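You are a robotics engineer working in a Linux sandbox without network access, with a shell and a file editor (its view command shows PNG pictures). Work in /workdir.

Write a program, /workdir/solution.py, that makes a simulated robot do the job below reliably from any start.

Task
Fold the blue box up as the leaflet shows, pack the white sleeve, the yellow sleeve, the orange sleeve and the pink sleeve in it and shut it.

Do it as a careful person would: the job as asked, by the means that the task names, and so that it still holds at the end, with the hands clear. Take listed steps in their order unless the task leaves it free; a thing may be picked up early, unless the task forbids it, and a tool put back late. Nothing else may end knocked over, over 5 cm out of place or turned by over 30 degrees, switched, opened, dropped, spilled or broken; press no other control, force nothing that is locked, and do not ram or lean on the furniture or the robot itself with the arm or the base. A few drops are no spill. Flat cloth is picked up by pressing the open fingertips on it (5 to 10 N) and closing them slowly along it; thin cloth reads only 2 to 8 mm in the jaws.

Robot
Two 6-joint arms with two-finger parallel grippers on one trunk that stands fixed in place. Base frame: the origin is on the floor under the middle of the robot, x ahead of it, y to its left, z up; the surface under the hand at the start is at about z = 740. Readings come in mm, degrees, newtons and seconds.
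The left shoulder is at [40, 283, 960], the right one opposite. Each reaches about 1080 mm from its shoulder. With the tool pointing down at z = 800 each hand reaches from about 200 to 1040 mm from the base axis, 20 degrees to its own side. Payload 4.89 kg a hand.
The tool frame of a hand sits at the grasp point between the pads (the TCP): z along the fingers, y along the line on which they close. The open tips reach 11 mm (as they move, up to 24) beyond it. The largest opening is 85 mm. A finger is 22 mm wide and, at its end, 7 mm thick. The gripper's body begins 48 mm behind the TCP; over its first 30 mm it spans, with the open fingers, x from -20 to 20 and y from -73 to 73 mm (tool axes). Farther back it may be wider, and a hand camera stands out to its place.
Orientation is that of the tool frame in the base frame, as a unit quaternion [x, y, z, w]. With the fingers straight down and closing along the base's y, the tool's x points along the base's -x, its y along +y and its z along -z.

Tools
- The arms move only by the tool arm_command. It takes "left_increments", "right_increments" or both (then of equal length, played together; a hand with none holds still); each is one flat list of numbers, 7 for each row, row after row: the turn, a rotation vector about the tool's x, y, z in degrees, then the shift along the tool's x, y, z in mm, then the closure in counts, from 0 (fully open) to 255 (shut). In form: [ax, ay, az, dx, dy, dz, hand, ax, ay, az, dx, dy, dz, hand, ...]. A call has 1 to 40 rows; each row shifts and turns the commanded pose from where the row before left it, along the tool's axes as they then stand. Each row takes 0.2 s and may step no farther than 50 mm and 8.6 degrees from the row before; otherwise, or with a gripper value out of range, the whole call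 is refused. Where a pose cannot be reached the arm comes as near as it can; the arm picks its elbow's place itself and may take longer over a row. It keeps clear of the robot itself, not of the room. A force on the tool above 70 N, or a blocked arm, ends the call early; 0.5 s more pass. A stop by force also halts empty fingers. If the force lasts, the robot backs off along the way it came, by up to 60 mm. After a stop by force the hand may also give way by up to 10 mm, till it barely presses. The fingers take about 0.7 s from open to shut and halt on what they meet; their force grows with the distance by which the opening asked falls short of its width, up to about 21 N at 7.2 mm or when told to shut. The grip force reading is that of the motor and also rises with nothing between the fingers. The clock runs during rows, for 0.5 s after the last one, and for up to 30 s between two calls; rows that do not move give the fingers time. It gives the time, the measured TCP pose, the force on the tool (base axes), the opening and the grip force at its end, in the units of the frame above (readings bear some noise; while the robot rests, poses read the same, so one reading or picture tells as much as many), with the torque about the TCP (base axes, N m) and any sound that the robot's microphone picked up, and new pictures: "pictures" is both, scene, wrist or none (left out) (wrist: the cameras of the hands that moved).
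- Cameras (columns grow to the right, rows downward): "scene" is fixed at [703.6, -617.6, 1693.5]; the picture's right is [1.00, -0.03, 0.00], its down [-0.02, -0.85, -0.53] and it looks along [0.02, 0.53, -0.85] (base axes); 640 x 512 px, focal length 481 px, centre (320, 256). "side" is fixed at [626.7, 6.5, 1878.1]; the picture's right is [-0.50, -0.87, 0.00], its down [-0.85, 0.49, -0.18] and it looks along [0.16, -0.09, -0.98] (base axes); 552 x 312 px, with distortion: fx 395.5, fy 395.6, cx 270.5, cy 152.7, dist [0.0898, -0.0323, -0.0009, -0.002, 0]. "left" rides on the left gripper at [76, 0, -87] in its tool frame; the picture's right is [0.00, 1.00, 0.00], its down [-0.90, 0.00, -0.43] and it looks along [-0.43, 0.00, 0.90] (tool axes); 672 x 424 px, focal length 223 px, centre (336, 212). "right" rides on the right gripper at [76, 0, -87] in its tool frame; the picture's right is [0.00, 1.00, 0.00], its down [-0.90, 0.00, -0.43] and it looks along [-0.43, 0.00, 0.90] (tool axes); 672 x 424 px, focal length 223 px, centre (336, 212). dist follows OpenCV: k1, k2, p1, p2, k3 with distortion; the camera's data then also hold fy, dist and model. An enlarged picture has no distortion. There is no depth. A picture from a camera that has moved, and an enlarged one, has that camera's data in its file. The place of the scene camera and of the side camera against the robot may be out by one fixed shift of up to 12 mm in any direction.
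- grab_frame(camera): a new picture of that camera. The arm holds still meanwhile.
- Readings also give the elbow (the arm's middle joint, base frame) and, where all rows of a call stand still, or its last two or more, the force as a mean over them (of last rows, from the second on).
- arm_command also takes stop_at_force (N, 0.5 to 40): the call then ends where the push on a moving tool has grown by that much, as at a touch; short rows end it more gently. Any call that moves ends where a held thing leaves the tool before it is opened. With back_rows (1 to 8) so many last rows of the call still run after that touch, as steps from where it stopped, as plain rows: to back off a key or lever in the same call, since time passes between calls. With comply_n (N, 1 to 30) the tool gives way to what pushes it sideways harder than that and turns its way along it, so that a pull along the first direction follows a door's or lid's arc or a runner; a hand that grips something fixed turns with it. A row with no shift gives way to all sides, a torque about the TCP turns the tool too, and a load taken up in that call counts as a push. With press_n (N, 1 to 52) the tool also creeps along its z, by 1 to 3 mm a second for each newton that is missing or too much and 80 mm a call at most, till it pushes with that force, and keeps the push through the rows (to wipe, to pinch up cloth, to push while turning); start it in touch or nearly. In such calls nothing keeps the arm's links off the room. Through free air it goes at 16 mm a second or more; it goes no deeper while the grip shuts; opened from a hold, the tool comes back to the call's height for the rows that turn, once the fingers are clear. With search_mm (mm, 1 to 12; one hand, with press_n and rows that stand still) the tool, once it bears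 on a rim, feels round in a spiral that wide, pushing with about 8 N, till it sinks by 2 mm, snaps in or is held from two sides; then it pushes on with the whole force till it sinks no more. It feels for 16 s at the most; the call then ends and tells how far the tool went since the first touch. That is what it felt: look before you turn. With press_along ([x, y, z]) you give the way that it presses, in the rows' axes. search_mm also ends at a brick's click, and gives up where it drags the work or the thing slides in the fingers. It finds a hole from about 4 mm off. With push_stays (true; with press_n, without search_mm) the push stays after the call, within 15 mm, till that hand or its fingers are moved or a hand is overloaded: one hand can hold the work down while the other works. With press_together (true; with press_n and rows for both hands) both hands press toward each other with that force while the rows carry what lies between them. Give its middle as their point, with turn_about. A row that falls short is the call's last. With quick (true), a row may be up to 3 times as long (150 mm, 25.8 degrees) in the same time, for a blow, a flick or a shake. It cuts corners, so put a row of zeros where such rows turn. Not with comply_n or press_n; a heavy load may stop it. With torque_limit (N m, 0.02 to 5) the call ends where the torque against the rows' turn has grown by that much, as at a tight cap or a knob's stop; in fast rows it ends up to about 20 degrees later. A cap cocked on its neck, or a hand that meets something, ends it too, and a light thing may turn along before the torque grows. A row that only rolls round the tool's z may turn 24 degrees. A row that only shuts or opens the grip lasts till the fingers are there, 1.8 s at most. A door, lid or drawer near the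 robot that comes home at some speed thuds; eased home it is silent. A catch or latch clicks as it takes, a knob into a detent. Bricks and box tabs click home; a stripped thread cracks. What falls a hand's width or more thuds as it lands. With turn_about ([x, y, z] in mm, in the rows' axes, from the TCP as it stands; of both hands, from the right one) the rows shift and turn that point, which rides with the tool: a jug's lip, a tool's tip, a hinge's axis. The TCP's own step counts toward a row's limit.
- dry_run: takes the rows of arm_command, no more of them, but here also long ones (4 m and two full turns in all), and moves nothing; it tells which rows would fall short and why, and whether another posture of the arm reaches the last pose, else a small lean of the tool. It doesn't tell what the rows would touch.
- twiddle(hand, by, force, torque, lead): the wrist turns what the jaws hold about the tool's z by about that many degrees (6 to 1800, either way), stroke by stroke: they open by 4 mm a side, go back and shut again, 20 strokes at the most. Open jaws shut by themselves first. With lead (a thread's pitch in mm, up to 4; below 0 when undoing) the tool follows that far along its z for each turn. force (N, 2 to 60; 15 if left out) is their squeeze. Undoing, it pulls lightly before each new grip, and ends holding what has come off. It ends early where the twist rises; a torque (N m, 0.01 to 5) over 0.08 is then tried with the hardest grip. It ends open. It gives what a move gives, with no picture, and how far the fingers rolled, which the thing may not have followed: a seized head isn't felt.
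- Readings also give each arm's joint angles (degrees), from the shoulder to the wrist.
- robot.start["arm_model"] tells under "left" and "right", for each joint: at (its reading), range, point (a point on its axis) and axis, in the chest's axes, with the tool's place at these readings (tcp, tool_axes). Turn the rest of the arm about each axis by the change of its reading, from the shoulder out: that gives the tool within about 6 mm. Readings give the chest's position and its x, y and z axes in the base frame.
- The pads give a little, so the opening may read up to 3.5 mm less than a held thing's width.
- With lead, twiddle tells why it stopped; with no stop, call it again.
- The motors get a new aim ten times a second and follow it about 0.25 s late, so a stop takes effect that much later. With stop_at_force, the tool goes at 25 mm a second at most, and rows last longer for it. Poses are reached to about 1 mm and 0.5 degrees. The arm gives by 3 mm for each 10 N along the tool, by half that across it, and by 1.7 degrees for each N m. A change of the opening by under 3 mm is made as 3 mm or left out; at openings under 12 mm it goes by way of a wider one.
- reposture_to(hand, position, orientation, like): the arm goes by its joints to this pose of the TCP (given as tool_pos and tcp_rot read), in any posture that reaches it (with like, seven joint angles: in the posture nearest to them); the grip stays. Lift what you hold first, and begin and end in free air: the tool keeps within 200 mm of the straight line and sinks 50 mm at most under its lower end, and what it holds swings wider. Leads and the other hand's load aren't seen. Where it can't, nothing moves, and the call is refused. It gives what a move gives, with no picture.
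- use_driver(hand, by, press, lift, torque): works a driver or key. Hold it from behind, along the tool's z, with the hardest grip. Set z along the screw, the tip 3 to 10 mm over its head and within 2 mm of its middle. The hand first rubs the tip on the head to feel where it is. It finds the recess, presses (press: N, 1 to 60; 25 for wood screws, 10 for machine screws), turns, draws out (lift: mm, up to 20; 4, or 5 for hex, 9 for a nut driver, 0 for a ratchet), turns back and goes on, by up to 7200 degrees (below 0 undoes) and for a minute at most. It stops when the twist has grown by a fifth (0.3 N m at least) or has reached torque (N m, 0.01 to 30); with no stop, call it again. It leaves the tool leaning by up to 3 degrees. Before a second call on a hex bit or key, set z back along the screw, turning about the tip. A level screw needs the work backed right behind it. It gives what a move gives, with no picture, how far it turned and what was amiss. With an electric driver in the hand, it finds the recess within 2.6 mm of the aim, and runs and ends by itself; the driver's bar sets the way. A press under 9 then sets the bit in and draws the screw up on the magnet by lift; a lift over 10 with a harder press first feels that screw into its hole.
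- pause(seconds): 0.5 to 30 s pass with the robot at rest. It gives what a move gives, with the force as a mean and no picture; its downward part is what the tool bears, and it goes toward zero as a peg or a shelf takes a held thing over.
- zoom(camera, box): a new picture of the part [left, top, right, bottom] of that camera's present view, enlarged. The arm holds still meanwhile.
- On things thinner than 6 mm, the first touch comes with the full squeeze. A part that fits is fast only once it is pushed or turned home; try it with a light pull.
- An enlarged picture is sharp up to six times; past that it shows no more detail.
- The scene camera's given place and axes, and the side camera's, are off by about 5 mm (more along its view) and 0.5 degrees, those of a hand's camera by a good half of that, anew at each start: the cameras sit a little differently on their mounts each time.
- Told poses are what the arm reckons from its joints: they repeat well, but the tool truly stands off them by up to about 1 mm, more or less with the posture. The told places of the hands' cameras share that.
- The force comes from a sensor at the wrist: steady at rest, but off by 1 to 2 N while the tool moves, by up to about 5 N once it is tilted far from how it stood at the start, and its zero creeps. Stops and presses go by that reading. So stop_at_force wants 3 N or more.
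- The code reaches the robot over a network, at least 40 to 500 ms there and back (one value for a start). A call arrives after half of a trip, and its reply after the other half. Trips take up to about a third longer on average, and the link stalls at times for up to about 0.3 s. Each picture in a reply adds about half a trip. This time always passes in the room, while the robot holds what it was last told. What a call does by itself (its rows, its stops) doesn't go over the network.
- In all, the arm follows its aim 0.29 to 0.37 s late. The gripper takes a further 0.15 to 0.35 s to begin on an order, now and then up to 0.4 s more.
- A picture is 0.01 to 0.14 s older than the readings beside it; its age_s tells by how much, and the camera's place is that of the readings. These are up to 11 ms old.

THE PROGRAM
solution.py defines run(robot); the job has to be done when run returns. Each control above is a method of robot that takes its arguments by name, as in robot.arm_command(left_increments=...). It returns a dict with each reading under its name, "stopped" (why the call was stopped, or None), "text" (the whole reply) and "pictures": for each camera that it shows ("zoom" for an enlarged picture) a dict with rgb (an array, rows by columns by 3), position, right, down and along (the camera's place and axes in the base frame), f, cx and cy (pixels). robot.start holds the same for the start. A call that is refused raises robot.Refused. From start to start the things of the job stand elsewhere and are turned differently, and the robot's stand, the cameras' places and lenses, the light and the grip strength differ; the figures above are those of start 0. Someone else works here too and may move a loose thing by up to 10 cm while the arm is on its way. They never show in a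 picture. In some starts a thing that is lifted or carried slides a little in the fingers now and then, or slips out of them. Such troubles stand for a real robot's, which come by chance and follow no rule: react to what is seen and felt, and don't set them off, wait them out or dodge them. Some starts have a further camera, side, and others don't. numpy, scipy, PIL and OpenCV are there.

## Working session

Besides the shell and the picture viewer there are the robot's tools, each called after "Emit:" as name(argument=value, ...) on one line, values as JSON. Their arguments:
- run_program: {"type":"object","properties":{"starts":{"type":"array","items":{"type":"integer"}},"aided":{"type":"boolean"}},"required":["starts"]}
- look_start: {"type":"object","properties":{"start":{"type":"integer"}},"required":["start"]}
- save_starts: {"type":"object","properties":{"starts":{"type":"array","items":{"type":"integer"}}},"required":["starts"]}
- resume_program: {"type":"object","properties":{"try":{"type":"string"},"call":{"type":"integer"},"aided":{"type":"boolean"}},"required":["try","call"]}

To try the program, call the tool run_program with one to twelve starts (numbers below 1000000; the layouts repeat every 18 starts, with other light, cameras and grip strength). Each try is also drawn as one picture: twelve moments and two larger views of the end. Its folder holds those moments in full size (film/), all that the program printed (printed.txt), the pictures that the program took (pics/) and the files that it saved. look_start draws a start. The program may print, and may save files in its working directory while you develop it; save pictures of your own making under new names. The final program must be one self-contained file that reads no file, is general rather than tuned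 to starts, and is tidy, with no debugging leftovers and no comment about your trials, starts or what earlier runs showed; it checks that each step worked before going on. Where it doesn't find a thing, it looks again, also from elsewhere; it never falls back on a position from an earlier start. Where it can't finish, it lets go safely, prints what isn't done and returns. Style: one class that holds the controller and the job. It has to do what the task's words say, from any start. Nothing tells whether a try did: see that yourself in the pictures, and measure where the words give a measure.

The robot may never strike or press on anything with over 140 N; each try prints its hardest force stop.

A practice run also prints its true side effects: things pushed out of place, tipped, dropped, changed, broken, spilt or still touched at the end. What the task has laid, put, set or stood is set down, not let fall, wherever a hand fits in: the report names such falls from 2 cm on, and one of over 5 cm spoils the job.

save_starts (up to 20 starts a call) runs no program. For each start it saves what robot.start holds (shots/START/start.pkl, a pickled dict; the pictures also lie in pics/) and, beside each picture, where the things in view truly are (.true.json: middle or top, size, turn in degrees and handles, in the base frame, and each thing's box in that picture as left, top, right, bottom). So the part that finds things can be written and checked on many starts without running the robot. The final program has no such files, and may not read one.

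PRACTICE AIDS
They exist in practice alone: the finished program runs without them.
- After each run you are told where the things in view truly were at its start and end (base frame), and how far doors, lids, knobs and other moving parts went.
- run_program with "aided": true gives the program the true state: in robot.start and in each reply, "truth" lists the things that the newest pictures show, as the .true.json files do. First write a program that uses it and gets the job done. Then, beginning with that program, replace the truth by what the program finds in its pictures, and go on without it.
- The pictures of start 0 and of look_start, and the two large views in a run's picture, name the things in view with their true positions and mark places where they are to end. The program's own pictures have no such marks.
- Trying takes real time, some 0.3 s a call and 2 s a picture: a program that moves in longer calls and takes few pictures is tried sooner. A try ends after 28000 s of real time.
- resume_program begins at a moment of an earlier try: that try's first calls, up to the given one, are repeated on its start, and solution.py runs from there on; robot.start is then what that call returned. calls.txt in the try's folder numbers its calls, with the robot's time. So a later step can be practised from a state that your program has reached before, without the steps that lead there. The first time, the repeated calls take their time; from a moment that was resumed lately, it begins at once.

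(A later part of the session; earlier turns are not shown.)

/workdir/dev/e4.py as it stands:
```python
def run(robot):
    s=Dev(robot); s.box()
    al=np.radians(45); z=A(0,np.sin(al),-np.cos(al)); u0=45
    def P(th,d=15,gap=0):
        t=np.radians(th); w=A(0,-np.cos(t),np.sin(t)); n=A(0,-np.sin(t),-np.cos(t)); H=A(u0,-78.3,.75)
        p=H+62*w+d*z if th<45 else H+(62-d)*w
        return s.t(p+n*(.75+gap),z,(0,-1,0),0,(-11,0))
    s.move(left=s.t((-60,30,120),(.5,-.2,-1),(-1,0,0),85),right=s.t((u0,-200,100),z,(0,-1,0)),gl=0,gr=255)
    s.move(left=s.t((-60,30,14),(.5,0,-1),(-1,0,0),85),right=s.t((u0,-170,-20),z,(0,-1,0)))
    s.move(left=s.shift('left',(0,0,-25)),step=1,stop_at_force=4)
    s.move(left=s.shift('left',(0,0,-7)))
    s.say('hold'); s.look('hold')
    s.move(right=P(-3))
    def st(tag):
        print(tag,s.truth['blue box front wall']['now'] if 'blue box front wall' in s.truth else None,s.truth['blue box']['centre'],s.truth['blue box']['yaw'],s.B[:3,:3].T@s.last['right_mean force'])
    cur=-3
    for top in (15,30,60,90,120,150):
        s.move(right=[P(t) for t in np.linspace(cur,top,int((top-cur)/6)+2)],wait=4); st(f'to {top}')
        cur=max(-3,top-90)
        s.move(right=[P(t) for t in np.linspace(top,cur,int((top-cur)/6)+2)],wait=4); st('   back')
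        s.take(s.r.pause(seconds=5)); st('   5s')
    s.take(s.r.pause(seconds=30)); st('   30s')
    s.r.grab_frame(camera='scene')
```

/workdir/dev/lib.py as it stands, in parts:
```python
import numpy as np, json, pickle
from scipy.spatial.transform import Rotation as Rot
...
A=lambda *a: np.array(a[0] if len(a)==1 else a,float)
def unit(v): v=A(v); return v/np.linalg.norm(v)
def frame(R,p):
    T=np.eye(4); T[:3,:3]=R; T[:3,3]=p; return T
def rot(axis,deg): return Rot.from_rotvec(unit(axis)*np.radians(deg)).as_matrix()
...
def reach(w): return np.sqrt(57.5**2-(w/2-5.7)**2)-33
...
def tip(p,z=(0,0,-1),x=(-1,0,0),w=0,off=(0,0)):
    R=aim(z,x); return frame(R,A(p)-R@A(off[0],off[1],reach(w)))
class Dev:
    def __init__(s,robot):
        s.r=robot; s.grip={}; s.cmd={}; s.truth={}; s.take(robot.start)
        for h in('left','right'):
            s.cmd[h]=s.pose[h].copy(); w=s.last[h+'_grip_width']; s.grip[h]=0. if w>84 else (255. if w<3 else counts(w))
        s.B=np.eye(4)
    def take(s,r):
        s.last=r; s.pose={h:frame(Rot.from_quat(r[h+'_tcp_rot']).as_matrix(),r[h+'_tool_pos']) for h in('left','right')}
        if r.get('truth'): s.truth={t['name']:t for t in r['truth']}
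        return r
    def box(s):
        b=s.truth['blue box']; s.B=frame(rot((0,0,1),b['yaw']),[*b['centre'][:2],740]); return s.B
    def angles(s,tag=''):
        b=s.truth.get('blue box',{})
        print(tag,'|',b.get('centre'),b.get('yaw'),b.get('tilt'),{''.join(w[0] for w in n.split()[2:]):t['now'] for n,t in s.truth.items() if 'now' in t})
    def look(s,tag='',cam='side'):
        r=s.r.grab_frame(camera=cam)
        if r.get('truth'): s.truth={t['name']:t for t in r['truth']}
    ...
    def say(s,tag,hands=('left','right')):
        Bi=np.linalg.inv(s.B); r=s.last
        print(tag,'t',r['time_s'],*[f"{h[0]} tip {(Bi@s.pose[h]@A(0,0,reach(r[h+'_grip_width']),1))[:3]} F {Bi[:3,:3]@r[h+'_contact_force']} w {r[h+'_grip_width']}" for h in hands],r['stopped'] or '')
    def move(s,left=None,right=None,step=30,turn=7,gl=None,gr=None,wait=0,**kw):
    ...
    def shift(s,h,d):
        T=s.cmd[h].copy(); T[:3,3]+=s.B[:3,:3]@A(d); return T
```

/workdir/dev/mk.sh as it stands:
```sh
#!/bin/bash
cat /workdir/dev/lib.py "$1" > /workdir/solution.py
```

Emit:
run_program(starts=[12], aided=true)

```text
start 12: the program ran to its end; ended at 129 s after 26 calls; force stops 0; side effects: dozen box is still touched; picture: runs/006_start12/film.png
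truly, at the start (base frame, mm): blue box middle [593.0, -77.0, 741.0], turned -94.0 degrees; white sleeve middle [578.0, 262.0, 762.0], turned 146.0 degrees; blue box inside top [597.0, -77.0, 742.0], turned -94.0 degrees; yellow sleeve middle [616.0, 400.0, 762.0], turned 50.0 degrees; orange sleeve middle [591.0, -369.0, 762.0], turned -10.0 degrees; pink sleeve middle [614.0, -510.0, 762.0], turned 166.0 degrees; blue box right inner wall middle [579.0, -287.0, 741.0], turned to 0.0 degrees (shut 90.0, open 0.0); blue box right wall top middle [581.0, -254.0, 741.0], turned to 0.0 degrees (shut 90.0, open 0.0); blue box right outer wall middle [583.0, -221.0, 741.0], turned to 0.0 degrees (shut 90.0, open 0.0); blue box right front ear middle [475.0, -216.0, 741.0], turned to 0.0 degrees (shut 90.0, open 0.0); blue box left inner wall middle [607.0, 133.0, 741.0], turned to 0.0 degrees (shut 90.0, open 0.0); blue box left wall top middle [605.0, 100.0, 741.0], turned to 0.0 degrees (shut 90.0, open 0.0); blue box left outer wall middle [603.0, 67.0, 741.0], turned to 0.0 degrees (shut 90.0, open 0.0); blue box right back ear middle [691.0, -231.0, 741.0], turned to 0.0 degrees (shut 90.0, open 0.0); blue box left front ear middle [495.0, 77.0, 741.0], turned to -0.0 degrees (shut 90.0, open 0.0); blue box left back ear middle [711.0, 62.0, 741.0], turned to 0.0 degrees (shut 90.0, open 0.0)
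truly, at the end (base frame, mm): blue box middle [594.0, -77.0, 741.0], turned -94.0 degrees; white sleeve middle [578.0, 262.0, 762.0], turned 146.0 degrees; blue box inside top [598.0, -77.0, 742.0], turned -94.0 degrees; yellow sleeve middle [616.0, 400.0, 762.0], turned 50.0 degrees; orange sleeve middle [591.0, -369.0, 762.0], turned -10.0 degrees; pink sleeve middle [614.0, -510.0, 762.0], turned 166.0 degrees; blue box left outer wall middle [604.0, 67.0, 741.0], turned to 0.0 degrees (shut 90.0, open 0.0); blue box front wall middle [485.0, -69.0, 741.0], turned to 0.0 degrees (shut 90.0, open 0.0); blue box back wall middle [703.0, -84.0, 741.0], turned to 0.0 degrees (shut 90.0, open 0.0); blue box left back ear middle [711.0, 62.0, 741.0], turned to 0.0 degrees (shut 90.0, open 0.0); blue box left wall top middle [606.0, 100.0, 741.0], turned to -0.0 degrees (shut 90.0, open 0.0); blue box right front ear middle [476.0, -216.0, 741.0], turned to -0.0 degrees (shut 90.0, open 0.0); blue box left inner wall middle [608.0, 133.0, 741.0], turned to -0.0 degrees (shut 90.0, open 0.0); blue box left front ear middle [496.0, 77.0, 741.0], turned to 0.0 degrees (shut 90.0, open 0.0); blue box right outer wall middle [584.0, -221.0, 741.0], turned to 0.0 degrees (shut 90.0, open 0.0); blue box lid middle [811.0, -92.0, 741.0], turned to -0.0 degrees (shut 90.0, open 0.0)
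truly, parts that move: blue box right inner wall turns from 90 (shut) to 0 (open) degrees: 0 at the start, 0 to 0 on the way, 0 at the end; blue box right wall top turns from 90 (shut) to 0 (open) degrees: 0 at the start, 0 to 0 on the way, -0 at the end; blue box right outer wall turns from 90 (shut) to 0 (open) degrees: 0 at the start, 0 to 0 on the way, 0 at the end; blue box right front ear turns from 90 (shut) to 0 (open) degrees: 0 at the start, 0 to 0 on the way, -0 at the end; blue box left inner wall turns from 90 (shut) to 0 (open) degrees: 0 at the start, 0 to 0 on the way, -0 at the end; blue box left wall top turns from 90 (shut) to 0 (open) degrees: 0 at the start, 0 to 0 on the way, -0 at the end; blue box left outer wall turns from 90 (shut) to 0 (open) degrees: 0 at the start, 0 to 0 on the way, 0 at the end; blue box right back ear turns from 90 (shut) to 0 (open) degrees: 0 at the start, 0 to 0 on the way, 0 at the end
hold t 9.6 l tip [-60.1  29.9   6. ] F [ 0.2 -2.7 15.7] w 85.6 r tip [  44.4 -172.   -11.9] F [-2.1  0.6  0.1] w 0.0 
hold | [593.0, -77.0, 741.0] -94.0 0 {'low': 0.0, 'fw': 0.0, 'bw': 0.0, 'lbe': 0.0, 'lwt': -0.0, 'rfe': -0.0, 'liw': -0.0, 'lfe': 0.0, 'l': -0.0, 'llw': 0.0}
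to 15 0.0 [593.0, -77.0, 741.0] -94.0 [-2.4 -0.   0.3]
   back 0.0 [593.0, -77.0, 741.0] -94.0 [-2.2 -0.   0.1]
   5s 0.0 [593.0, -77.0, 741.0] -94.0 [-2.2 -0.   0. ]
to 30 0.0 [593.0, -77.0, 741.0] -94.0 [-2.4  0.2 -0.3]
   back 0.0 [593.0, -77.0, 741.0] -94.0 [-2.4 -0.   0.1]
   5s 0.0 [593.0, -77.0, 741.0] -94.0 [-2.4 -0.1  0. ]
to 60 0.0 [593.0, -77.0, 741.0] -94.0 [-2.   0.  -0.2]
   back 0.0 [593.0, -77.0, 741.0] -94.0 [-2.2  0.1  0.4]
   5s 0.0 [593.0, -77.0, 741.0] -94.0 [-2.2  0.2  0.5]
to 90 0.0 [593.0, -77.0, 741.0] -94.0 [-2.2 -0.  -0.2]
   back 0.0 [593.0, -77.0, 741.0] -94.0 [-2.   0.1  0.6]
   5s 0.0 [593.0, -77.0, 741.0] -94.0 [-1.9  0.1  0.6]
to 120 0.0 [593.0, -77.0, 741.0] -94.0 [-1.4 -0.1  0.1]
   back 0.0 [593.0, -77.0, 741.0] -94.0 [-1.9  0.3  0.1]
   5s 0.0 [593.0, -77.0, 741.0] -94.0 [-1.9  0.5  0.2]
to 150 0.0 [593.0, -77.0, 741.0] -94.0 [-1.8  0.3  0.1]
   back 0.0 [594.0, -77.0, 741.0] -94.0 [-2.1  0.1 -0.1]
   5s 0.0 [594.0, -77.0, 741.0] -94.0 [-2.2  0.1 -0.1]
   30s 0.0 [594.0, -77.0, 741.0] -94.0 [-2.1  0.1 -0.1]
```

View /workdir/runs/006_start12/film.png

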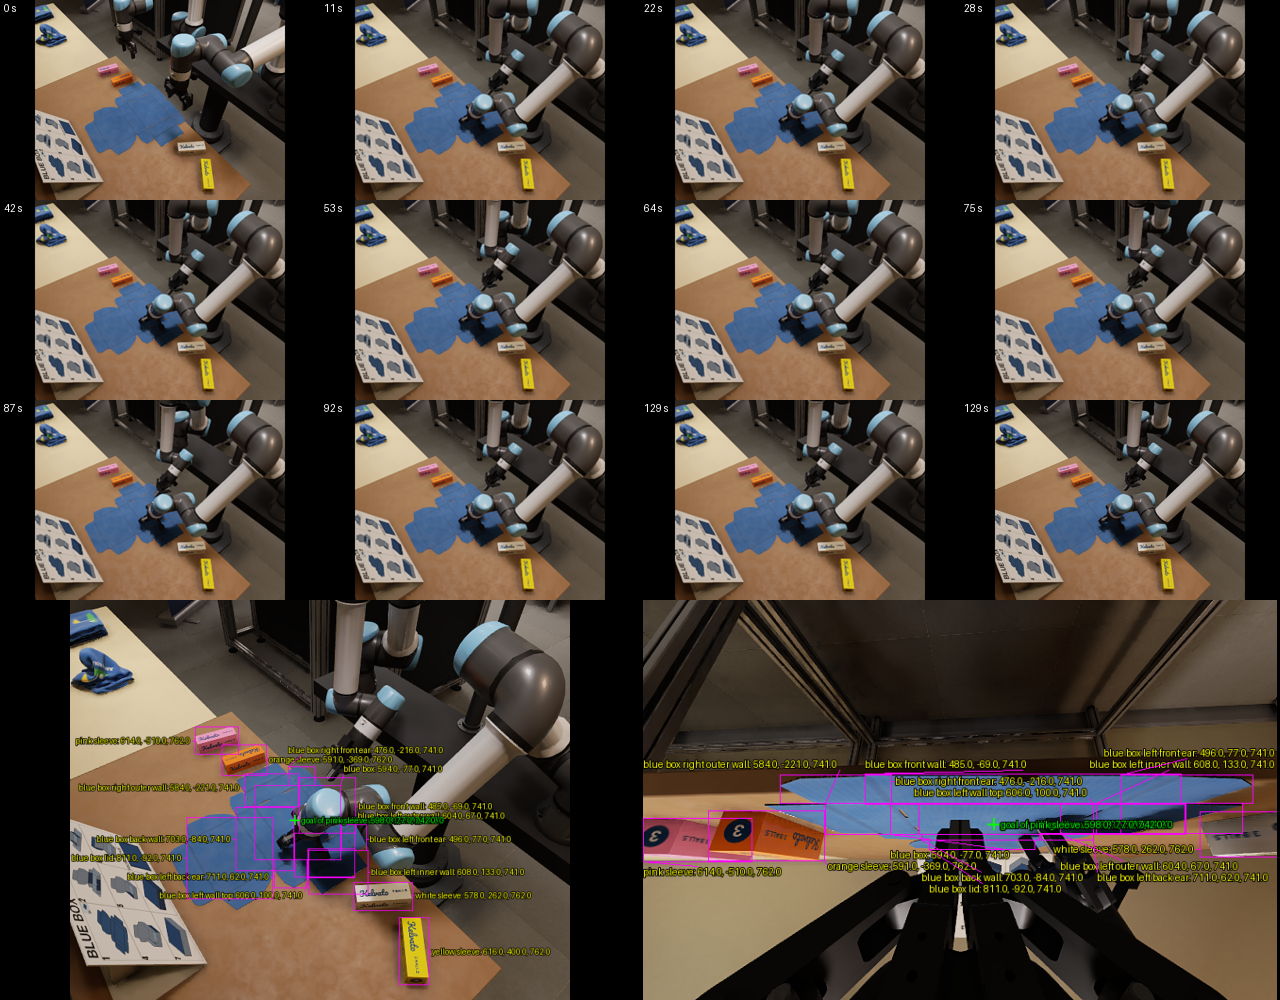

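```bash
cd /workdir; cat > dev/kin.py <<'E'
class Arm:
    def __init__(s,m,chest):
        k=[0,1,3,4,5,6]
        s.q0=A(m['at'])[k]; s.lim=A(m['range'])[k]; s.p=A(m['point'])[k]+chest; s.a=A([unit(a) for a in A(m['axis'])[k]])
        s.T0=frame(Rot.from_matrix(A(m['tool_axes']).T).as_matrix(),A(m['tcp'])+chest)
    def chain(s,q):
        T=np.eye(4); P=[];Ax=[]
        for i in range(6):
            P.append(T[:3,:3]@s.p[i]+T[:3,3]); Ax.append(T[:3,:3]@s.a[i])
            R=rot(s.a[i],q[i]-s.q0[i]); T=T@frame(R,s.p[i]-R@s.p[i])
        return T@s.T0,A(P),A(Ax)
    def ik(s,G,q=None):
        q=(s.q0 if q is None else q).copy()
        for it in range(100):
            T,P,Ax=s.chain(q)
            e=np.r_[G[:3,3]-T[:3,3],200*Rot.from_matrix(G[:3,:3]@T[:3,:3].T).as_rotvec()]
            if np.linalg.norm(e)<.05: break
            J=np.vstack([np.cross(Ax,T[:3,3]-P).T,200*Ax.T])
            d=np.degrees(np.linalg.solve(J.T@J+25*np.eye(6),J.T@e)); q+=d*min(1,12/np.abs(d).max())
        return q,np.linalg.norm(e)
    def margin(s,q): return np.minimum(q-s.lim[:,0],s.lim[:,1]-q)
E
cat > dev/k1.py <<'E'
exec(open('dev/lib.py').read()); exec(open('dev/kin.py').read())
st=pickle.load(open('shots/12/start.pkl','rb'))
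ar={h:Arm(st['arm_model'][h],A(st['chest position'])) for h in('left','right')}
print(ar['left'].q0, ar['left'].lim.T)
for X in (380,420,480):
  for Y in (-200,-100,0,100):
    o=[]
    for al in (0,20,30,45,60):
        q,e=ar['right'].ik(tip((X,Y,730),(np.sin(np.radians(al)),0,-np.cos(np.radians(al))),(-1,0,0)))
        o.append(f"{al}: {np.round(q[1:5]).astype(int)} {e:.0f}")
    print(X,Y,*o)
E
python3 dev/k1.py
sed -i 's/al=np.radians(45)/al=np.radians(25)/; s/def P(th,d=15/def P(th,d=22/; s/if th<45/if th<65/' dev/e4.py; dev/mk.sh dev/e4.py
```

```text
[ 14.1  14.4  92.1 106.5  90.   14.1] [[-170.  -95.    2.  -66. -170. -175.]
 [ 170.  112.  164.  273.  170.  175.]]
380 -200 0: [ 18 142 160  90] 0 20: [ 27 153 199  96] 0 30: [ 38 156 222 101] 0 45: [ 60 155 256 109] 0 60: [ 76 148 280 119] 0
380 -100 0: [ 23 132 155  90] 0 20: [ 28 141 185 101] 0 30: [ 34 144 202 108] 0 45: [ 48 144 227 120] 0 60: [ 63 138 249 132] 0
380 0 0: [ 29 120 149  90] 0 20: [ 32 128 174 104] 0 30: [ 36 130 186 112] 0 45: [ 45 130 205 125] 0 60: [ 57 126 225 138] 0
380 100 0: [ 36 105 141  90] 0 20: [ 37 113 162 106] 0 30: [ 40 115 173 115] 0 45: [ 47 115 188 128] 0 60: [ 57 112 205 142] 0
420 -200 0: [ 21 137 157  90] 0 20: [ 27 148 195  96] 0 30: [ 37 151 217  99] 0 45: [ 56 152 250 106] 0 60: [ 73 146 275 114] 0
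420 -100 0: [ 25 127 153  90] 0 20: [ 29 137 183 100] 0 30: [ 35 140 200 107] 0 45: [ 48 141 226 117] 0 60: [ 62 136 249 128] 0
420 0 0: [ 31 115 147  90] 0 20: [ 33 124 172 103] 0 30: [ 37 127 186 111] 0 45: [ 46 128 206 123] 0 60: [ 58 124 227 135] 0
420 100 0: [ 38 101 139  90] 0 20: [ 39 109 162 105] 0 30: [ 42 112 173 113] 0 45: [ 48 113 190 127] 0 60: [ 58 110 208 140] 0
480 -200 0: [ 25 128 153  90] 0 20: [ 29 140 189  95] 0 30: [ 36 144 209  98] 0 45: [ 52 146 241 103] 0 60: [ 68 141 267 109] 0
480 -100 0: [ 29 120 149  90] 0 20: [ 32 130 180  99] 0 30: [ 36 134 197 104] 0 45: [ 48 135 222 113] 0 60: [ 61 131 246 122] 0
480 0 0: [ 35 108 143  90] 0 20: [ 36 118 170 102] 0 30: [ 39 121 184 109] 0 45: [ 48 123 206 120] 0 60: [ 59 120 227 131] 0
480 100 0: [ 42  94 136  90] 0 20: [ 41 104 160 104] 0 30: [ 44 107 172 112] 0 45: [ 50 109 190 124] 0 60: [ 60 106 210 136] 0
```

Emit:
run_program(starts=[12], aided=true)

```text
start 12: the program ran to its end; ended at 130 s after 26 calls; force stops 0; side effects: dozen box is still touched; picture: runs/007_start12/film.png
truly, at the start (base frame, mm): blue box middle [593.0, -77.0, 741.0], turned -94.0 degrees; white sleeve middle [578.0, 262.0, 762.0], turned 146.0 degrees; blue box inside top [597.0, -77.0, 742.0], turned -94.0 degrees; yellow sleeve middle [616.0, 400.0, 762.0], turned 50.0 degrees; orange sleeve middle [591.0, -369.0, 762.0], turned -10.0 degrees; pink sleeve middle [614.0, -510.0, 762.0], turned 166.0 degrees; blue box right inner wall middle [579.0, -287.0, 741.0], turned to 0.0 degrees (shut 90.0, open 0.0); blue box right wall top middle [581.0, -254.0, 741.0], turned to 0.0 degrees (shut 90.0, open 0.0); blue box right outer wall middle [583.0, -221.0, 741.0], turned to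 0.0 degrees (shut 90.0, open 0.0); blue box right front ear middle [475.0, -216.0, 741.0], turned to 0.0 degrees (shut 90.0, open 0.0); blue box left inner wall middle [607.0, 133.0, 741.0], turned to 0.0 degrees (shut 90.0, open 0.0); blue box left wall top middle [605.0, 100.0, 741.0], turned to 0.0 degrees (shut 90.0, open 0.0); blue box left outer wall middle [603.0, 67.0, 741.0], turned to 0.0 degrees (shut 90.0, open 0.0); blue box right back ear middle [691.0, -231.0, 741.0], turned to 0.0 degrees (shut 90.0, open 0.0); blue box left front ear middle [495.0, 77.0, 741.0], turned to -0.0 degrees (shut 90.0, open 0.0); blue box left back ear middle [711.0, 62.0, 741.0], turned to 0.0 degrees (shut 90.0, open 0.0)
truly, at the end (base frame, mm): blue box middle [598.0, -76.0, 741.0], turned -92.0 degrees; white sleeve middle [578.0, 262.0, 762.0], turned 146.0 degrees; blue box inside top [602.0, -76.0, 742.0], turned -92.0 degrees; yellow sleeve middle [616.0, 400.0, 762.0], turned 50.0 degrees; orange sleeve middle [591.0, -369.0, 762.0], turned -10.0 degrees; pink sleeve middle [614.0, -510.0, 762.0], turned 166.0 degrees; blue box front wall middle [509.0, -74.0, 770.0], turned to 70.1 degrees (shut 90.0, open 0.0); blue box left outer wall middle [602.0, 68.0, 741.0], turned to 0.1 degrees (shut 90.0, open 0.0); blue box back wall middle [708.0, -79.0, 741.0], turned to 0.0 degrees (shut 90.0, open 0.0); blue box right front ear middle [505.0, -220.0, 769.0], turned to -0.0 degrees (shut 90.0, open 0.0); blue box left back ear middle [710.0, 67.0, 741.0], turned to 0.0 degrees (shut 90.0, open 0.0); blue box left wall top middle [603.0, 101.0, 741.0], turned to -0.0 degrees (shut 90.0, open 0.0); blue box left front ear middle [514.0, 73.0, 769.0], turned to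 -0.0 degrees (shut 90.0, open 0.0); blue box left inner wall middle [604.0, 134.0, 741.0], turned to -0.0 degrees (shut 90.0, open 0.0); blue box right outer wall middle [594.0, -221.0, 741.0], turned to 0.1 degrees (shut 90.0, open 0.0); blue box right wall top middle [593.0, -254.0, 741.0], turned to -0.0 degrees (shut 90.0, open 0.0)
truly, parts that move: blue box right inner wall turns from 90 (shut) to 0 (open) degrees: 0 at the start, 0 to 0 on the way, 0 at the end; blue box right wall top turns from 90 (shut) to 0 (open) degrees: 0 at the start, 0 to 0 on the way, -0 at the end; blue box right outer wall turns from 90 (shut) to 0 (open) degrees: 0 at the start, 0 to 0.2 on the way, 0.1 at the end; blue box right front ear turns from 90 (shut) to 0 (open) degrees: 0 at the start, 0 to 0 on the way, -0 at the end; blue box left inner wall turns from 90 (shut) to 0 (open) degrees: 0 at the start, 0 to 0 on the way, -0 at the end; blue box left wall top turns from 90 (shut) to 0 (open) degrees: 0 at the start, 0 to 0 on the way, -0 at the end; blue box left outer wall turns from 90 (shut) to 0 (open) degrees: 0 at the start, 0 to 0.1 on the way, 0.1 at the end; blue box right back ear turns from 90 (shut) to 0 (open) degrees: 0 at the start, 0 to 0 on the way, 0 at the end
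hold t 9.7 l tip [-59.6  29.7   6.1] F [ 0.2 -2.5 15.6] w 85.6 r tip [  44.9 -170.9  -19.9] F [-1.8 -0.4 -0.2] w 0.0 
hold | [593.0, -77.0, 741.0] -94.0 0 {'fw': 0.0, 'low': 0.0, 'bw': 0.0, 'lbe': 0.0, 'lwt': -0.0, 'rfe': -0.0, 'liw': -0.0, 'lfe': 0.0, 'l': -0.0, 'llw': 0.0}
to 15 12.2 [594.0, -77.0, 741.0] -94.0 [-0.7 -2.  -1.9]
   back 0.8 [594.0, -77.0, 741.0] -94.0 [-1.3 -0.4  0. ]
   5s 0.8 [594.0, -77.0, 741.0] -94.0 [-1.4 -0.4 -0.1]
to 30 26.2 [594.0, -77.0, 741.0] -94.0 [ 0.5 -4.1 -1.2]
   back 10.1 [594.0, -77.0, 741.0] -94.0 [-1.6 -0.1  0.2]
   5s 10.1 [594.0, -77.0, 741.0] -94.0 [-1.5 -0.1  0.2]
to 60 57.8 [595.0, -77.0, 741.0] -94.0 [-1.1 -3.  -0.3]
   back 28.0 [595.0, -77.0, 741.0] -94.0 [-1.4 -0.1 -0.3]
   5s 28.0 [595.0, -77.0, 741.0] -94.0 [-1.5 -0.1 -0.3]
to 90 85.6 [595.0, -77.0, 741.0] -94.0 [-2.5 -3.1  0.7]
   back 43.6 [595.0, -77.0, 741.0] -94.0 [-1.1 -0.2  0.2]
   5s 43.6 [595.0, -77.0, 741.0] -94.0 [-1.1 -0.1  0.1]
to 120 116.4 [595.0, -77.0, 741.0] -94.0 [-2.  -2.8  0.9]
   back 61.1 [595.0, -77.0, 741.0] -94.0 [-1.2 -0.1 -0.1]
   5s 61.1 [595.0, -77.0, 741.0] -94.0 [-1.2 -0.1 -0.1]
to 150 125.3 [599.0, -76.0, 741.0] -92.0 [  0.4 -19.6  29.9]
   back 70.1 [598.0, -76.0, 741.0] -92.0 [-1.1 -0.1  0.2]
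   5s 70.1 [598.0, -76.0, 741.0] -92.0 [-1.  -0.   0.2]
   30s 70.1 [598.0, -76.0, 741.0] -92.0 [-1.  -0.   0.2]
```

```bash
cd /workdir; cat > dev/e5.py <<'E'
def run(robot):
    s=Dev(robot); s.box()
    al=np.radians(25); z=A(0,np.sin(al),-np.cos(al)); u0=45
    def P(th,d=22,gap=0):
        t=np.radians(th); w=A(0,-np.cos(t),np.sin(t)); n=A(0,-np.sin(t),-np.cos(t)); H=A(u0,-78.3,.75)
        p=H+62*w+d*z if th<65 else H+(62-d)*w
        return s.t(p+n*(.75+gap),z,(0,-1,0),0,(-11,0))
    s.move(left=s.t((-40,50,120),(0,-.3,-1),(0,1,0),85),right=s.t((u0,-200,100),z,(0,-1,0)),gl=0,gr=255)
    s.move(left=s.t((-40,50,14),(0,-.3,-1),(0,1,0),85),right=s.t((u0,-170,-20),z,(0,-1,0)))
    s.move(left=s.shift('left',(0,0,-25)),step=1,stop_at_force=4)
    s.move(left=s.shift('left',(0,0,-7)))
    s.say('hold')
    s.move(right=P(-3))
    def st(tag):
        print(tag,[s.truth.get('blue box '+n,{}).get('now') for n in('front wall','right front ear')],s.truth['blue box']['centre'],s.truth['blue box']['yaw'],s.truth['blue box']['tilt'],s.B[:3,:3].T@s.last['right_mean force'],s.B[:3,:3].T@s.last['left_contact_force'])
    cur=-3
    for top,dw in ((110,0),(110,0),(110,20),(125,0),(132,0),(140,0),(150,0),(165,0)):
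        s.move(right=[P(t) for t in np.linspace(cur,top,int((top-cur)/6)+2)],wait=2); st(f'to {top}')
        big=np.linalg.norm(s.last['right_mean force'])>12
        if dw: s.take(s.r.pause(seconds=dw)); st('   dwell')
        cur=45
        s.move(right=[P(t) for t in np.linspace(top,cur,int((top-cur)/6)+2)],wait=2); st('   back')
        if big: break
    s.r.grab_frame(camera='scene')
E
dev/mk.sh dev/e5.py
```

```text
(no output)
```

Emit:
run_program(starts=[12], aided=true)

```text
start 12: the program ran to its end; ended at 110 s after 23 calls; force stops 0; side effects: dozen box is still touched; picture: runs/008_start12/film.png
truly, at the start (base frame, mm): blue box middle [593.0, -77.0, 741.0], turned -94.0 degrees; white sleeve middle [578.0, 262.0, 762.0], turned 146.0 degrees; blue box inside top [597.0, -77.0, 742.0], turned -94.0 degrees; yellow sleeve middle [616.0, 400.0, 762.0], turned 50.0 degrees; orange sleeve middle [591.0, -369.0, 762.0], turned -10.0 degrees; pink sleeve middle [614.0, -510.0, 762.0], turned 166.0 degrees; blue box right inner wall middle [579.0, -287.0, 741.0], turned to 0.0 degrees (shut 90.0, open 0.0); blue box right wall top middle [581.0, -254.0, 741.0], turned to 0.0 degrees (shut 90.0, open 0.0); blue box right outer wall middle [583.0, -221.0, 741.0], turned to 0.0 degrees (shut 90.0, open 0.0); blue box right front ear middle [475.0, -216.0, 741.0], turned to 0.0 degrees (shut 90.0, open 0.0); blue box left inner wall middle [607.0, 133.0, 741.0], turned to 0.0 degrees (shut 90.0, open 0.0); blue box left wall top middle [605.0, 100.0, 741.0], turned to 0.0 degrees (shut 90.0, open 0.0); blue box left outer wall middle [603.0, 67.0, 741.0], turned to 0.0 degrees (shut 90.0, open 0.0); blue box right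 back ear middle [691.0, -231.0, 741.0], turned to 0.0 degrees (shut 90.0, open 0.0); blue box left front ear middle [495.0, 77.0, 741.0], turned to -0.0 degrees (shut 90.0, open 0.0); blue box left back ear middle [711.0, 62.0, 741.0], turned to 0.0 degrees (shut 90.0, open 0.0)
truly, at the end (base frame, mm): blue box middle [620.0, -96.0, 741.0], turned -79.0 degrees; white sleeve middle [578.0, 262.0, 762.0], turned 146.0 degrees; blue box inside top [624.0, -95.0, 742.0], turned -79.0 degrees; yellow sleeve middle [616.0, 400.0, 762.0], turned 50.0 degrees; orange sleeve middle [591.0, -369.0, 762.0], turned -10.0 degrees; pink sleeve middle [614.0, -510.0, 762.0], turned 166.0 degrees; blue box front wall middle [518.0, -116.0, 758.0], turned to 34.6 degrees (shut 90.0, open 0.0); blue box left outer wall middle [593.0, 46.0, 741.0], turned to 0.1 degrees (shut 90.0, open 0.0); blue box back wall middle [728.0, -75.0, 741.0], turned to 0.0 degrees (shut 90.0, open 0.0); blue box left back ear middle [698.0, 69.0, 741.0], turned to 0.0 degrees (shut 90.0, open 0.0); blue box left wall top middle [586.0, 79.0, 741.0], turned to -0.0 degrees (shut 90.0, open 0.0); blue box left inner wall middle [580.0, 111.0, 741.0], turned to -0.0 degrees (shut 90.0, open 0.0); blue box right front ear middle [548.0, -260.0, 758.0], turned to -0.0 degrees (shut 90.0, open 0.0); blue box left front ear middle [491.0, 28.0, 758.0], turned to 0.0 degrees (shut 90.0, open 0.0); blue box lid middle [834.0, -54.0, 741.0], turned to -0.0 degrees (shut 90.0, open 0.0); blue box left lid wing middle [813.0, 73.0, 741.0], turned to 0.0 degrees (shut 90.0, open 0.0)
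truly, parts that move: blue box right inner wall turns from 90 (shut) to 0 (open) degrees: 0 at the start, 0 to 0 on the way, 0 at the end; blue box right wall top turns from 90 (shut) to 0 (open) degrees: 0 at the start, 0 to 0 on the way, -0 at the end; blue box right outer wall turns from 90 (shut) to 0 (open) degrees: 0 at the start, 0 to 0 on the way, 0 at the end; blue box right front ear turns from 90 (shut) to 0 (open) degrees: 0 at the start, 0 to 0 on the way, -0 at the end; blue box left inner wall turns from 90 (shut) to 0 (open) degrees: 0 at the start, 0 to 0 on the way, -0 at the end; blue box left wall top turns from 90 (shut) to 0 (open) degrees: 0 at the start, 0 to 0 on the way, -0 at the end; blue box left outer wall turns from 90 (shut) to 0 (open) degrees: 0 at the start, 0 to 0.1 on the way, 0.1 at the end; blue box right back ear turns from 90 (shut) to 0 (open) degrees: 0 at the start, 0 to 0 on the way, 0 at the end
hold t 15.2 l tip [-58.9  39.2   6.3] F [-3.  -1.3  9. ] w 85.6 r tip [  65.9 -157.    -7.1] F [-1.1 -0.2  0.2] w 0.0 
to 110 [70.9, -0.0] [622.0, -94.0, 746.0] -79.0 4 [ 1.  -3.5 -0.1] [-0.9  4.9  8.6]
   back [34.7, -0.0] [621.0, -95.0, 741.0] -79.0 0 [-1.2  0.2  0. ] [-1.6  2.4  7.2]
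to 110 [34.7, -0.0] [621.0, -95.0, 741.0] -79.0 0 [-1.4 -0.4  0.2] [-1.3  1.8  7.1]
   back [34.7, -0.0] [621.0, -95.0, 741.0] -79.0 0 [-1.1 -0.4  0.2] [-1.3  2.   7.3]
to 110 [34.7, -0.0] [621.0, -95.0, 741.0] -79.0 0 [-1.3 -0.5 -0.3] [-1.3  1.5  7.6]
   dwell [34.7, -0.0] [621.0, -95.0, 741.0] -79.0 0 [-1.4 -0.5 -0.3] [-1.1  1.5  7. ]
   back [34.7, -0.0] [621.0, -95.0, 741.0] -79.0 0 [-1.5 -0.4  0. ] [-1.5  1.2  7.1]
to 125 [34.6, -0.0] [620.0, -95.0, 741.0] -79.0 0 [-1.  -0.6  0.6] [-1.4  1.1  7.3]
   back [34.6, -0.0] [620.0, -95.0, 741.0] -79.0 0 [-0.6 -0.1  0. ] [-1.5  0.8  7.1]
to 132 [34.6, -0.0] [620.0, -95.0, 741.0] -79.0 0 [-1.1 -0.3  0.3] [-1.6  0.9  7. ]
   back [34.6, -0.0] [620.0, -96.0, 741.0] -79.0 0 [-1.  -0.3  0.2] [-1.1  1.   6.6]
to 140 [34.6, -0.0] [620.0, -96.0, 741.0] -79.0 0 [-1.4 -0.4  0.1] [-1.3  1.1  6.7]
   back [34.6, -0.0] [620.0, -96.0, 741.0] -79.0 0 [-1.1 -0.  -0.1] [-1.3  1.1  6.6]
to 150 [34.6, -0.0] [620.0, -96.0, 741.0] -79.0 0 [-0.9 -0.4  0.1] [-1.6  0.3  6.7]
   back [34.6, -0.0] [620.0, -96.0, 741.0] -79.0 0 [-1.4  0.1 -0. ] [-1.3  0.5  6.5]
to 165 [34.6, -0.0] [620.0, -96.0, 741.0] -79.0 0 [-0.9  0.1  0.2] [-1.1  0.5  6.5]
   back [34.6, -0.0] [620.0, -96.0, 741.0] -79.0 0 [-1.4  0.3 -0.3] [-0.9  0.4  6.6]
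```

```bash
cd /workdir; cat >> dev/kin.py <<'E'
    def capsules(s,q,w=85):
        T,P,Ax=s.chain(q); z=T[:3,2]; x=T[:3,0]; y=T[:3,1]; p=T[:3,3]
        n=unit(P[4]-P[3]); W=p-242*z; m=unit(W-P[4])
        return {'upper':(P[1],P[2]+131*n,52),'elbow':(P[2],P[2]+140*n,56),'fore':(P[2],P[3],40),'w1':(P[3]-20*n,P[4],41),'w2':(P[4]-20*m,W,41),
         'w3':(W-20*z,p-95*z,41),'palm':(p-60*z-55*y,p-60*z+55*y,20),'cam':(p+76*x-99*z-10*y,p+76*x-99*z+10*y,26),
         'f1':(p-25*z+(w/2+18)*y,p+(reach(w)-8)*z+(w/2+3)*y,12),'f2':(p-25*z-(w/2+18)*y,p+(reach(w)-8)*z-(w/2+3)*y,12)}
def segd(a,b,c,d):
    t=np.linspace(0,1,25)[:,None]; X=a+(b-a)*t; k=np.clip((X-c)@(d-c)/((d-c)@(d-c)),0,1)
    return np.linalg.norm(X-c-k[:,None]*(d-c),axis=1).min()
def gap(c1,c2):
    return min((round(float(segd(*a[:2],*b[:2])-a[2]-b[2])),n,m) for n,a in c1.items() for m,b in c2.items())
E
python3 - <<'E'
import re
s=open('/workdir/dev/lib.py').read()
s=s.replace("""        if r.get('truth'): s.truth={t['name']:t for t in r['truth']}
        return r
    def box""","""        if r.get('truth'): s.truth={t['name']:t for t in r['truth']}
        for l in r['text'].split('\\n'):
            if not re.match(r'(left_|right_|chest|time_s|(left|right) joints allow|stopped in row \\d+ .* as much as was asked)',l): print('   !',r['time_s'],l[:300])
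        return r
    def gap(s,tag=''):
        c=[s.arm[h].capsules(A(s.last[h+'_joint angles'])[[0,1,3,4,5,6]],s.last[h+'_grip_width']) for h in('left','right')]
        print(tag,'gap',gap(*c),'off',[round(float(np.linalg.norm(s.pose[h][:3,3]-s.cmd[h][:3,3])),1) for h in s.cmd])
    def box""").replace("import numpy as np, json, pickle","import numpy as np, json, pickle, re").replace("        s.B=np.eye(4)\n","""        s.B=np.eye(4)
        m=robot.start.get('arm_model') or pickle.load(open('/workdir/shots/12/start.pkl','rb'))['arm_model']
        s.arm={h:Arm(m[h],A(0,0,960)) for h in m}
""")
open('/workdir/dev/lib.py','w').write(s)
E
cat > dev/mk.sh <<'E'
#!/bin/bash
cat /workdir/dev/lib.py /workdir/dev/kin.py "$1" > /workdir/solution.py
E
python3 - <<'E'
s=open('/workdir/dev/e5.py').read()
a=s.index("    s.move(left=s.t((-40,50,120)"); b=s.index("    s.move(left=s.shift")
s=s[:a]+"""    for zz,x1,x2 in ((( .6,0,-1),(-1,0,0),(0,-1,0)),((0,0,-1),(0,-1,0),(0,-1,0)),((.6,0,-1),(0,-1,0),(0,-1,0))):
        z2=A(zz)*(-1,1,1)
        s.move(left=s.t((-100,100,150),zz,x1),right=s.t((100,100,150),z2,x2),gl=255,gr=255)
        for d in (80,60,45,30,20,10):
            s.move(left=s.t((-d,100,150),zz,x1),right=s.t((d,100,150),z2,x2)); s.gap(d)
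            if s.last['stopped'] or 'short' in s.last['text']: break
        s.move(left=s.t((-100,100,150),zz,x1),right=s.t((100,100,150),z2,x2))
    s.move(left=s.t((-70,30,120),(.6,0,-1),(-1,0,0)),right=s.t((u0,-200,100),z,(0,-1,0))); s.gap()
    s.move(left=s.t((-70,10,14),(.6,0,-1),(-1,0,0)),right=s.t((u0,-170,-20),z,(0,-1,0))); s.gap()
"""+s[b:]
s=s.replace("u0=45","u0=80").replace("np.sin(al),-np.cos(al))","np.sin(al),-np.cos(al))").replace("st(f'to {top}')","st(f'to {top}'); s.gap()")
open('/workdir/dev/e5.py','w').write(s)
E
dev/mk.sh dev/e5.py
```

```text
(no output)
```

Emit:
run_program(starts=[12], aided=true)

```text
start 12: the program ran to its end; ended at 136 s after 45 calls; force stops 0; side effects: dozen box is still touched; picture: runs/009_start12/film.png
truly, at the start (base frame, mm): blue box middle [593.0, -77.0, 741.0], turned -94.0 degrees; white sleeve middle [578.0, 262.0, 762.0], turned 146.0 degrees; blue box inside top [597.0, -77.0, 742.0], turned -94.0 degrees; yellow sleeve middle [616.0, 400.0, 762.0], turned 50.0 degrees; orange sleeve middle [591.0, -369.0, 762.0], turned -10.0 degrees; pink sleeve middle [614.0, -510.0, 762.0], turned 166.0 degrees; blue box right inner wall middle [579.0, -287.0, 741.0], turned to 0.0 degrees (shut 90.0, open 0.0); blue box right wall top middle [581.0, -254.0, 741.0], turned to 0.0 degrees (shut 90.0, open 0.0); blue box right outer wall middle [583.0, -221.0, 741.0], turned to 0.0 degrees (shut 90.0, open 0.0); blue box right front ear middle [475.0, -216.0, 741.0], turned to 0.0 degrees (shut 90.0, open 0.0); blue box left inner wall middle [607.0, 133.0, 741.0], turned to 0.0 degrees (shut 90.0, open 0.0); blue box left wall top middle [605.0, 100.0, 741.0], turned to 0.0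 degrees (shut 90.0, open 0.0); blue box left outer wall middle [603.0, 67.0, 741.0], turned to 0.0 degrees (shut 90.0, open 0.0); blue box right back ear middle [691.0, -231.0, 741.0], turned to 0.0 degrees (shut 90.0, open 0.0); blue box left front ear middle [495.0, 77.0, 741.0], turned to -0.0 degrees (shut 90.0, open 0.0); blue box left back ear middle [711.0, 62.0, 741.0], turned to 0.0 degrees (shut 90.0, open 0.0)
truly, at the end (base frame, mm): blue box middle [600.0, -78.0, 741.0], turned -91.0 degrees; white sleeve middle [578.0, 262.0, 762.0], turned 146.0 degrees; blue box inside top [604.0, -78.0, 742.0], turned -91.0 degrees; yellow sleeve middle [616.0, 400.0, 762.0], turned 50.0 degrees; orange sleeve middle [591.0, -369.0, 762.0], turned -10.0 degrees; pink sleeve middle [614.0, -510.0, 762.0], turned 166.0 degrees; blue box left outer wall middle [602.0, 66.0, 741.0], turned to 0.0 degrees (shut 90.0, open 0.0); blue box left wall top middle [603.0, 99.0, 741.0], turned to -0.0 degrees (shut 90.0, open 0.0); blue box right front ear middle [510.0, -223.0, 770.0], turned to -8.2 degrees (shut 90.0, open 0.0); blue box front wall middle [517.0, -77.0, 771.0], turned to 81.9 degrees (shut 90.0, open 0.0); blue box left front ear middle [515.0, 69.0, 769.0], turned to -8.2 degrees (shut 90.0, open 0.0); blue box left back ear middle [710.0, 67.0, 742.0], turned to 1.1 degrees (shut 90.0, open 0.0); blue box left inner wall middle [603.0, 132.0, 741.0], turned to -0.0 degrees (shut 90.0, open 0.0); blue box back wall middle [710.0, -80.0, 741.0], turned to 0.0 degrees (shut 90.0, open 0.0); blue box right outer wall middle [598.0, -223.0, 741.0], turned to 0.0 degrees (shut 90.0, open 0.0); blue box right wall top middle [597.0, -256.0, 741.0], turned to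 -0.0 degrees (shut 90.0, open 0.0)
truly, parts that move: blue box right inner wall turns from 90 (shut) to 0 (open) degrees: 0 at the start, 0 to 0 on the way, 0 at the end; blue box right wall top turns from 90 (shut) to 0 (open) degrees: 0 at the start, 0 to 0 on the way, -0 at the end; blue box right outer wall turns from 90 (shut) to 0 (open) degrees: 0 at the start, 0 to 0 on the way, 0 at the end; blue box right front ear turns from 90 (shut) to 0 (open) degrees: 0 at the start, -20.8 to 0 on the way, -8.2 at the end; blue box left inner wall turns from 90 (shut) to 0 (open) degrees: 0 at the start, 0 to 0 on the way, -0 at the end; blue box left wall top turns from 90 (shut) to 0 (open) degrees: 0 at the start, 0 to 0 on the way, -0 at the end; blue box left outer wall turns from 90 (shut) to 0 (open) degrees: 0 at the start, 0 to 0.7 on the way, 0 at the end; blue box right back ear turns from 90 (shut) to 0 (open) degrees: 0 at the start, 0 to 0 on the way, 0 at the end
: the arm would meet the other arm; short by 12.0 mm and 0.0 degrees)
   ! 19.9 right hand out of reach, approached as far as the arm can: row 1 (row 1: the arm would meet the other arm; short by 7.0 mm and 0.0 degrees)
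30 gap (-28, 'palm', 'palm') off [28.2, 22.8]
80 gap (133, 'palm', 'palm') off [12.1, 7.6]
60 gap (92, 'palm', 'palm') off [12.3, 7.6]
45 gap (62, 'palm', 'palm') off [11.9, 7.7]
30 gap (33, 'palm', 'palm') off [12.3, 8.0]
20 gap (13, 'palm', 'palm') off [12.1, 7.7]
10 gap (-7, 'palm', 'palm') off [12.4, 8.1]
 gap (224, 'palm', 'palm') off [11.5, 8.5]
 gap (187, 'palm', 'palm') off [11.2, 8.0]
hold t 40.8 l tip [-81.4   9.5   7. ] F [ 0.4 -3.3 16.4] w 0.0 r tip [  88.  -170.2  -20.1] F [-1.2 -0.9  0.1] w 0.0 
to 110 [94.7, 0.0] [599.0, -78.0, 741.0] -92.0 0 [-1.5 -3.   1.8] [-1.6  2.1 15.4]
 gap (136, 'palm', 'palm') off [7.0, 8.2]
   back [47.9, 0.0] [599.0, -78.0, 741.0] -91.0 0 [-1.3  0.1  0.3] [-1.3  1.8 15.2]
to 110 [93.6, 0.0] [599.0, -78.0, 741.0] -91.0 0 [-1.6 -2.6  1.1] [-1.4  2.4 15.4]
 gap (136, 'palm', 'palm') off [7.0, 8.2]
   back [50.4, 0.0] [600.0, -78.0, 741.0] -91.0 0 [-1.5 -0.2  0.3] [-1.   2.5 15.3]
to 110 [93.2, 0.0] [600.0, -78.0, 741.0] -91.0 0 [-0.8 -2.5  1.3] [-1.2  2.3 15.1]
 gap (135, 'palm', 'palm') off [7.0, 7.8]
   dwell [92.8, 0.0] [600.0, -78.0, 741.0] -91.0 0 [-0.4 -2.   0.7] [-0.4  1.8 15.6]
   back [53.1, 0.0] [600.0, -78.0, 741.0] -91.0 0 [-1.1  0.1  0.2] [-0.4  2.2 15.5]
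to 125 [107.8, 0.0] [600.0, -78.0, 741.0] -91.0 0 [-1.7 -2.3  1.9] [-0.3  2.3 15.3]
 gap (131, 'palm', 'palm') off [7.0, 7.9]
   back [58.0, 0.0] [600.0, -78.0, 741.0] -91.0 0 [-1.3  0.2 -0.1] [ 0.1  2.  15.6]
to 132 [115.4, 0.0] [600.0, -78.0, 741.0] -91.0 0 [-0.6 -2.5  2.1] [-0.1  2.2 16.1]
 gap (129, 'palm', 'palm') off [7.0, 7.8]
   back [62.6, 0.0] [600.0, -78.0, 741.0] -91.0 0 [-1.3  0.1 -0. ] [ 0.   2.3 15.6]
to 140 [124.4, 0.0] [600.0, -78.0, 741.0] -91.0 0 [-0.9 -2.   2.9] [-0.1  1.9 15.6]
 gap (128, 'palm', 'palm') off [7.0, 8.0]
   back [67.8, 0.0] [600.0, -78.0, 741.0] -91.0 0 [-1.  -0.2  0.1] [-0.   1.7 15.4]
to 150 [136.3, 0.0] [600.0, -78.0, 741.0] -91.0 0 [-2.2 -1.8  2.8] [ 2.5  2.9 15.1]
 gap (125, 'palm', 'palm') off [6.7, 7.9]
   back [74.4, 0.0] [600.0, -78.0, 741.0] -91.0 0 [-1.1  0.1  0. ] [ 2.1  2.7 15.4]
to 165 [147.9, -20.8] [600.0, -78.0, 741.0] -91.0 0 [-0.9 -3.9 13.8] [ 2.2  2.9 15. ]
 gap (124, 'palm', 'palm') off [6.7, 9.3]
   back [81.9, -8.2] [600.0, -78.0, 741.0] -91.0 0 [-1.1 -0.2  0.1] [ 1.9  2.6 15.4]
```

```bash
cd /workdir; head -40 $(ls -d runs/* | tail -1)/printed.txt | cut -c1-330
```

```text
80 gap (142, 'f1', 'f1') off [0.6, 0.7]
60 gap (102, 'f1', 'f1') off [0.6, 0.7]
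45 gap (72, 'f1', 'f1') off [0.7, 0.7]
30 gap (41, 'f1', 'f1') off [0.4, 0.3]
20 gap (22, 'f1', 'f1') off [0.5, 0.7]
10 gap (2, 'f1', 'f1') off [1.0, 1.0]
80 gap (9, 'palm', 'palm') off [0.8, 0.2]
60 gap (-28, 'palm', 'palm') off [1.1, 0.9]
45 gap (-29, 'palm', 'palm') off [12.0, 12.7]
   ! 19.9 left hand out of reach, approached as far as the arm can: row 1 (row 1: the arm would meet the other arm; short by 12.0 mm and 0.0 degrees)
   ! 19.9 right hand out of reach, approached as far as the arm can: row 1 (row 1: the arm would meet the other arm; short by 7.0 mm and 0.0 degrees)
30 gap (-28, 'palm', 'palm') off [28.2, 22.8]
80 gap (133, 'palm', 'palm') off [12.1, 7.6]
60 gap (92, 'palm', 'palm') off [12.3, 7.6]
45 gap (62, 'palm', 'palm') off [11.9, 7.7]
30 gap (33, 'palm', 'palm') off [12.3, 8.0]
20 gap (13, 'palm', 'palm') off [12.1, 7.7]
10 gap (-7, 'palm', 'palm') off [12.4, 8.1]
 gap (224, 'palm', 'palm') off [11.5, 8.5]
 gap (187, 'palm', 'palm') off [11.2, 8.0]
hold t 40.8 l tip [-81.4   9.5   7. ] F [ 0.4 -3.3 16.4] w 0.0 r tip [  88.  -170.2  -20.1] F [-1.2 -0.9  0.1] w 0.0 
to 110 [94.7, 0.0] [599.0, -78.0, 741.0] -92.0 0 [-1.5 -3.   1.8] [-1.6  2.1 15.4]
 gap (136, 'palm', 'palm') off [7.0, 8.2]
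   back [47.9, 0.0] [599.0, -78.0, 741.0] -91.0 0 [-1.3  0.1  0.3] [-1.3  1.8 15.2]
to 110 [93.6, 0.0] [599.0, -78.0, 741.0] -91.0 0 [-1.6 -2.6  1.1] [-1.4  2.4 15.4]
 gap (136, 'palm', 'palm') off [7.0, 8.2]
   back [50.4, 0.0] [600.0, -78.0, 741.0] -91.0 0 [-1.5 -0.2  0.3] [-1.   2.5 15.3]
to 110 [93.2, 0.0] [600.0, -78.0, 741.0] -91.0 0 [-0.8 -2.5  1.3] [-1.2  2.3 15.1]
 gap (135, 'palm', 'palm') off [7.0, 7.8]
   dwell [92.8, 0.0] [600.0, -78.0, 741.0] -91.0 0 [-0.4 -2.   0.7] [-0.4  1.8 15.6]
   back [53.1, 0.0] [600.0, -78.0, 741.0] -91.0 0 [-1.1  0.1  0.2] [-0.4  2.2 15.5]
to 125 [107.8, 0.0] [600.0, -78.0, 741.0] -91.0 0 [-1.7 -2.3  1.9] [-0.3  2.3 15.3]
 gap (131, 'palm', 'palm') off [7.0, 7.9]
   back [58.0, 0.0] [600.0, -78.0, 741.0] -91.0 0 [-1.3  0.2 -0.1] [ 0.1  2.  15.6]
to 132 [115.4, 0.0] [600.0, -78.0, 741.0] -91.0 0 [-0.6 -2.5  2.1] [-0.1  2.2 16.1]
 gap (129, 'palm', 'palm') off [7.0, 7.8]
   back [62.6, 0.0] [600.0, -78.0, 741.0] -91.0 0 [-1.3  0.1 -0. ] [ 0.   2.3 15.6]
to 140 [124.4, 0.0] [600.0, -78.0, 741.0] -91.0 0 [-0.9 -2.   2.9] [-0.1  1.9 15.6]
 gap (128, 'palm', 'palm') off [7.0, 8.0]
   back [67.8, 0.0] [600.0, -78.0, 741.0] -91.0 0 [-1.  -0.2  0.1] [-0.   1.7 15.4]
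```

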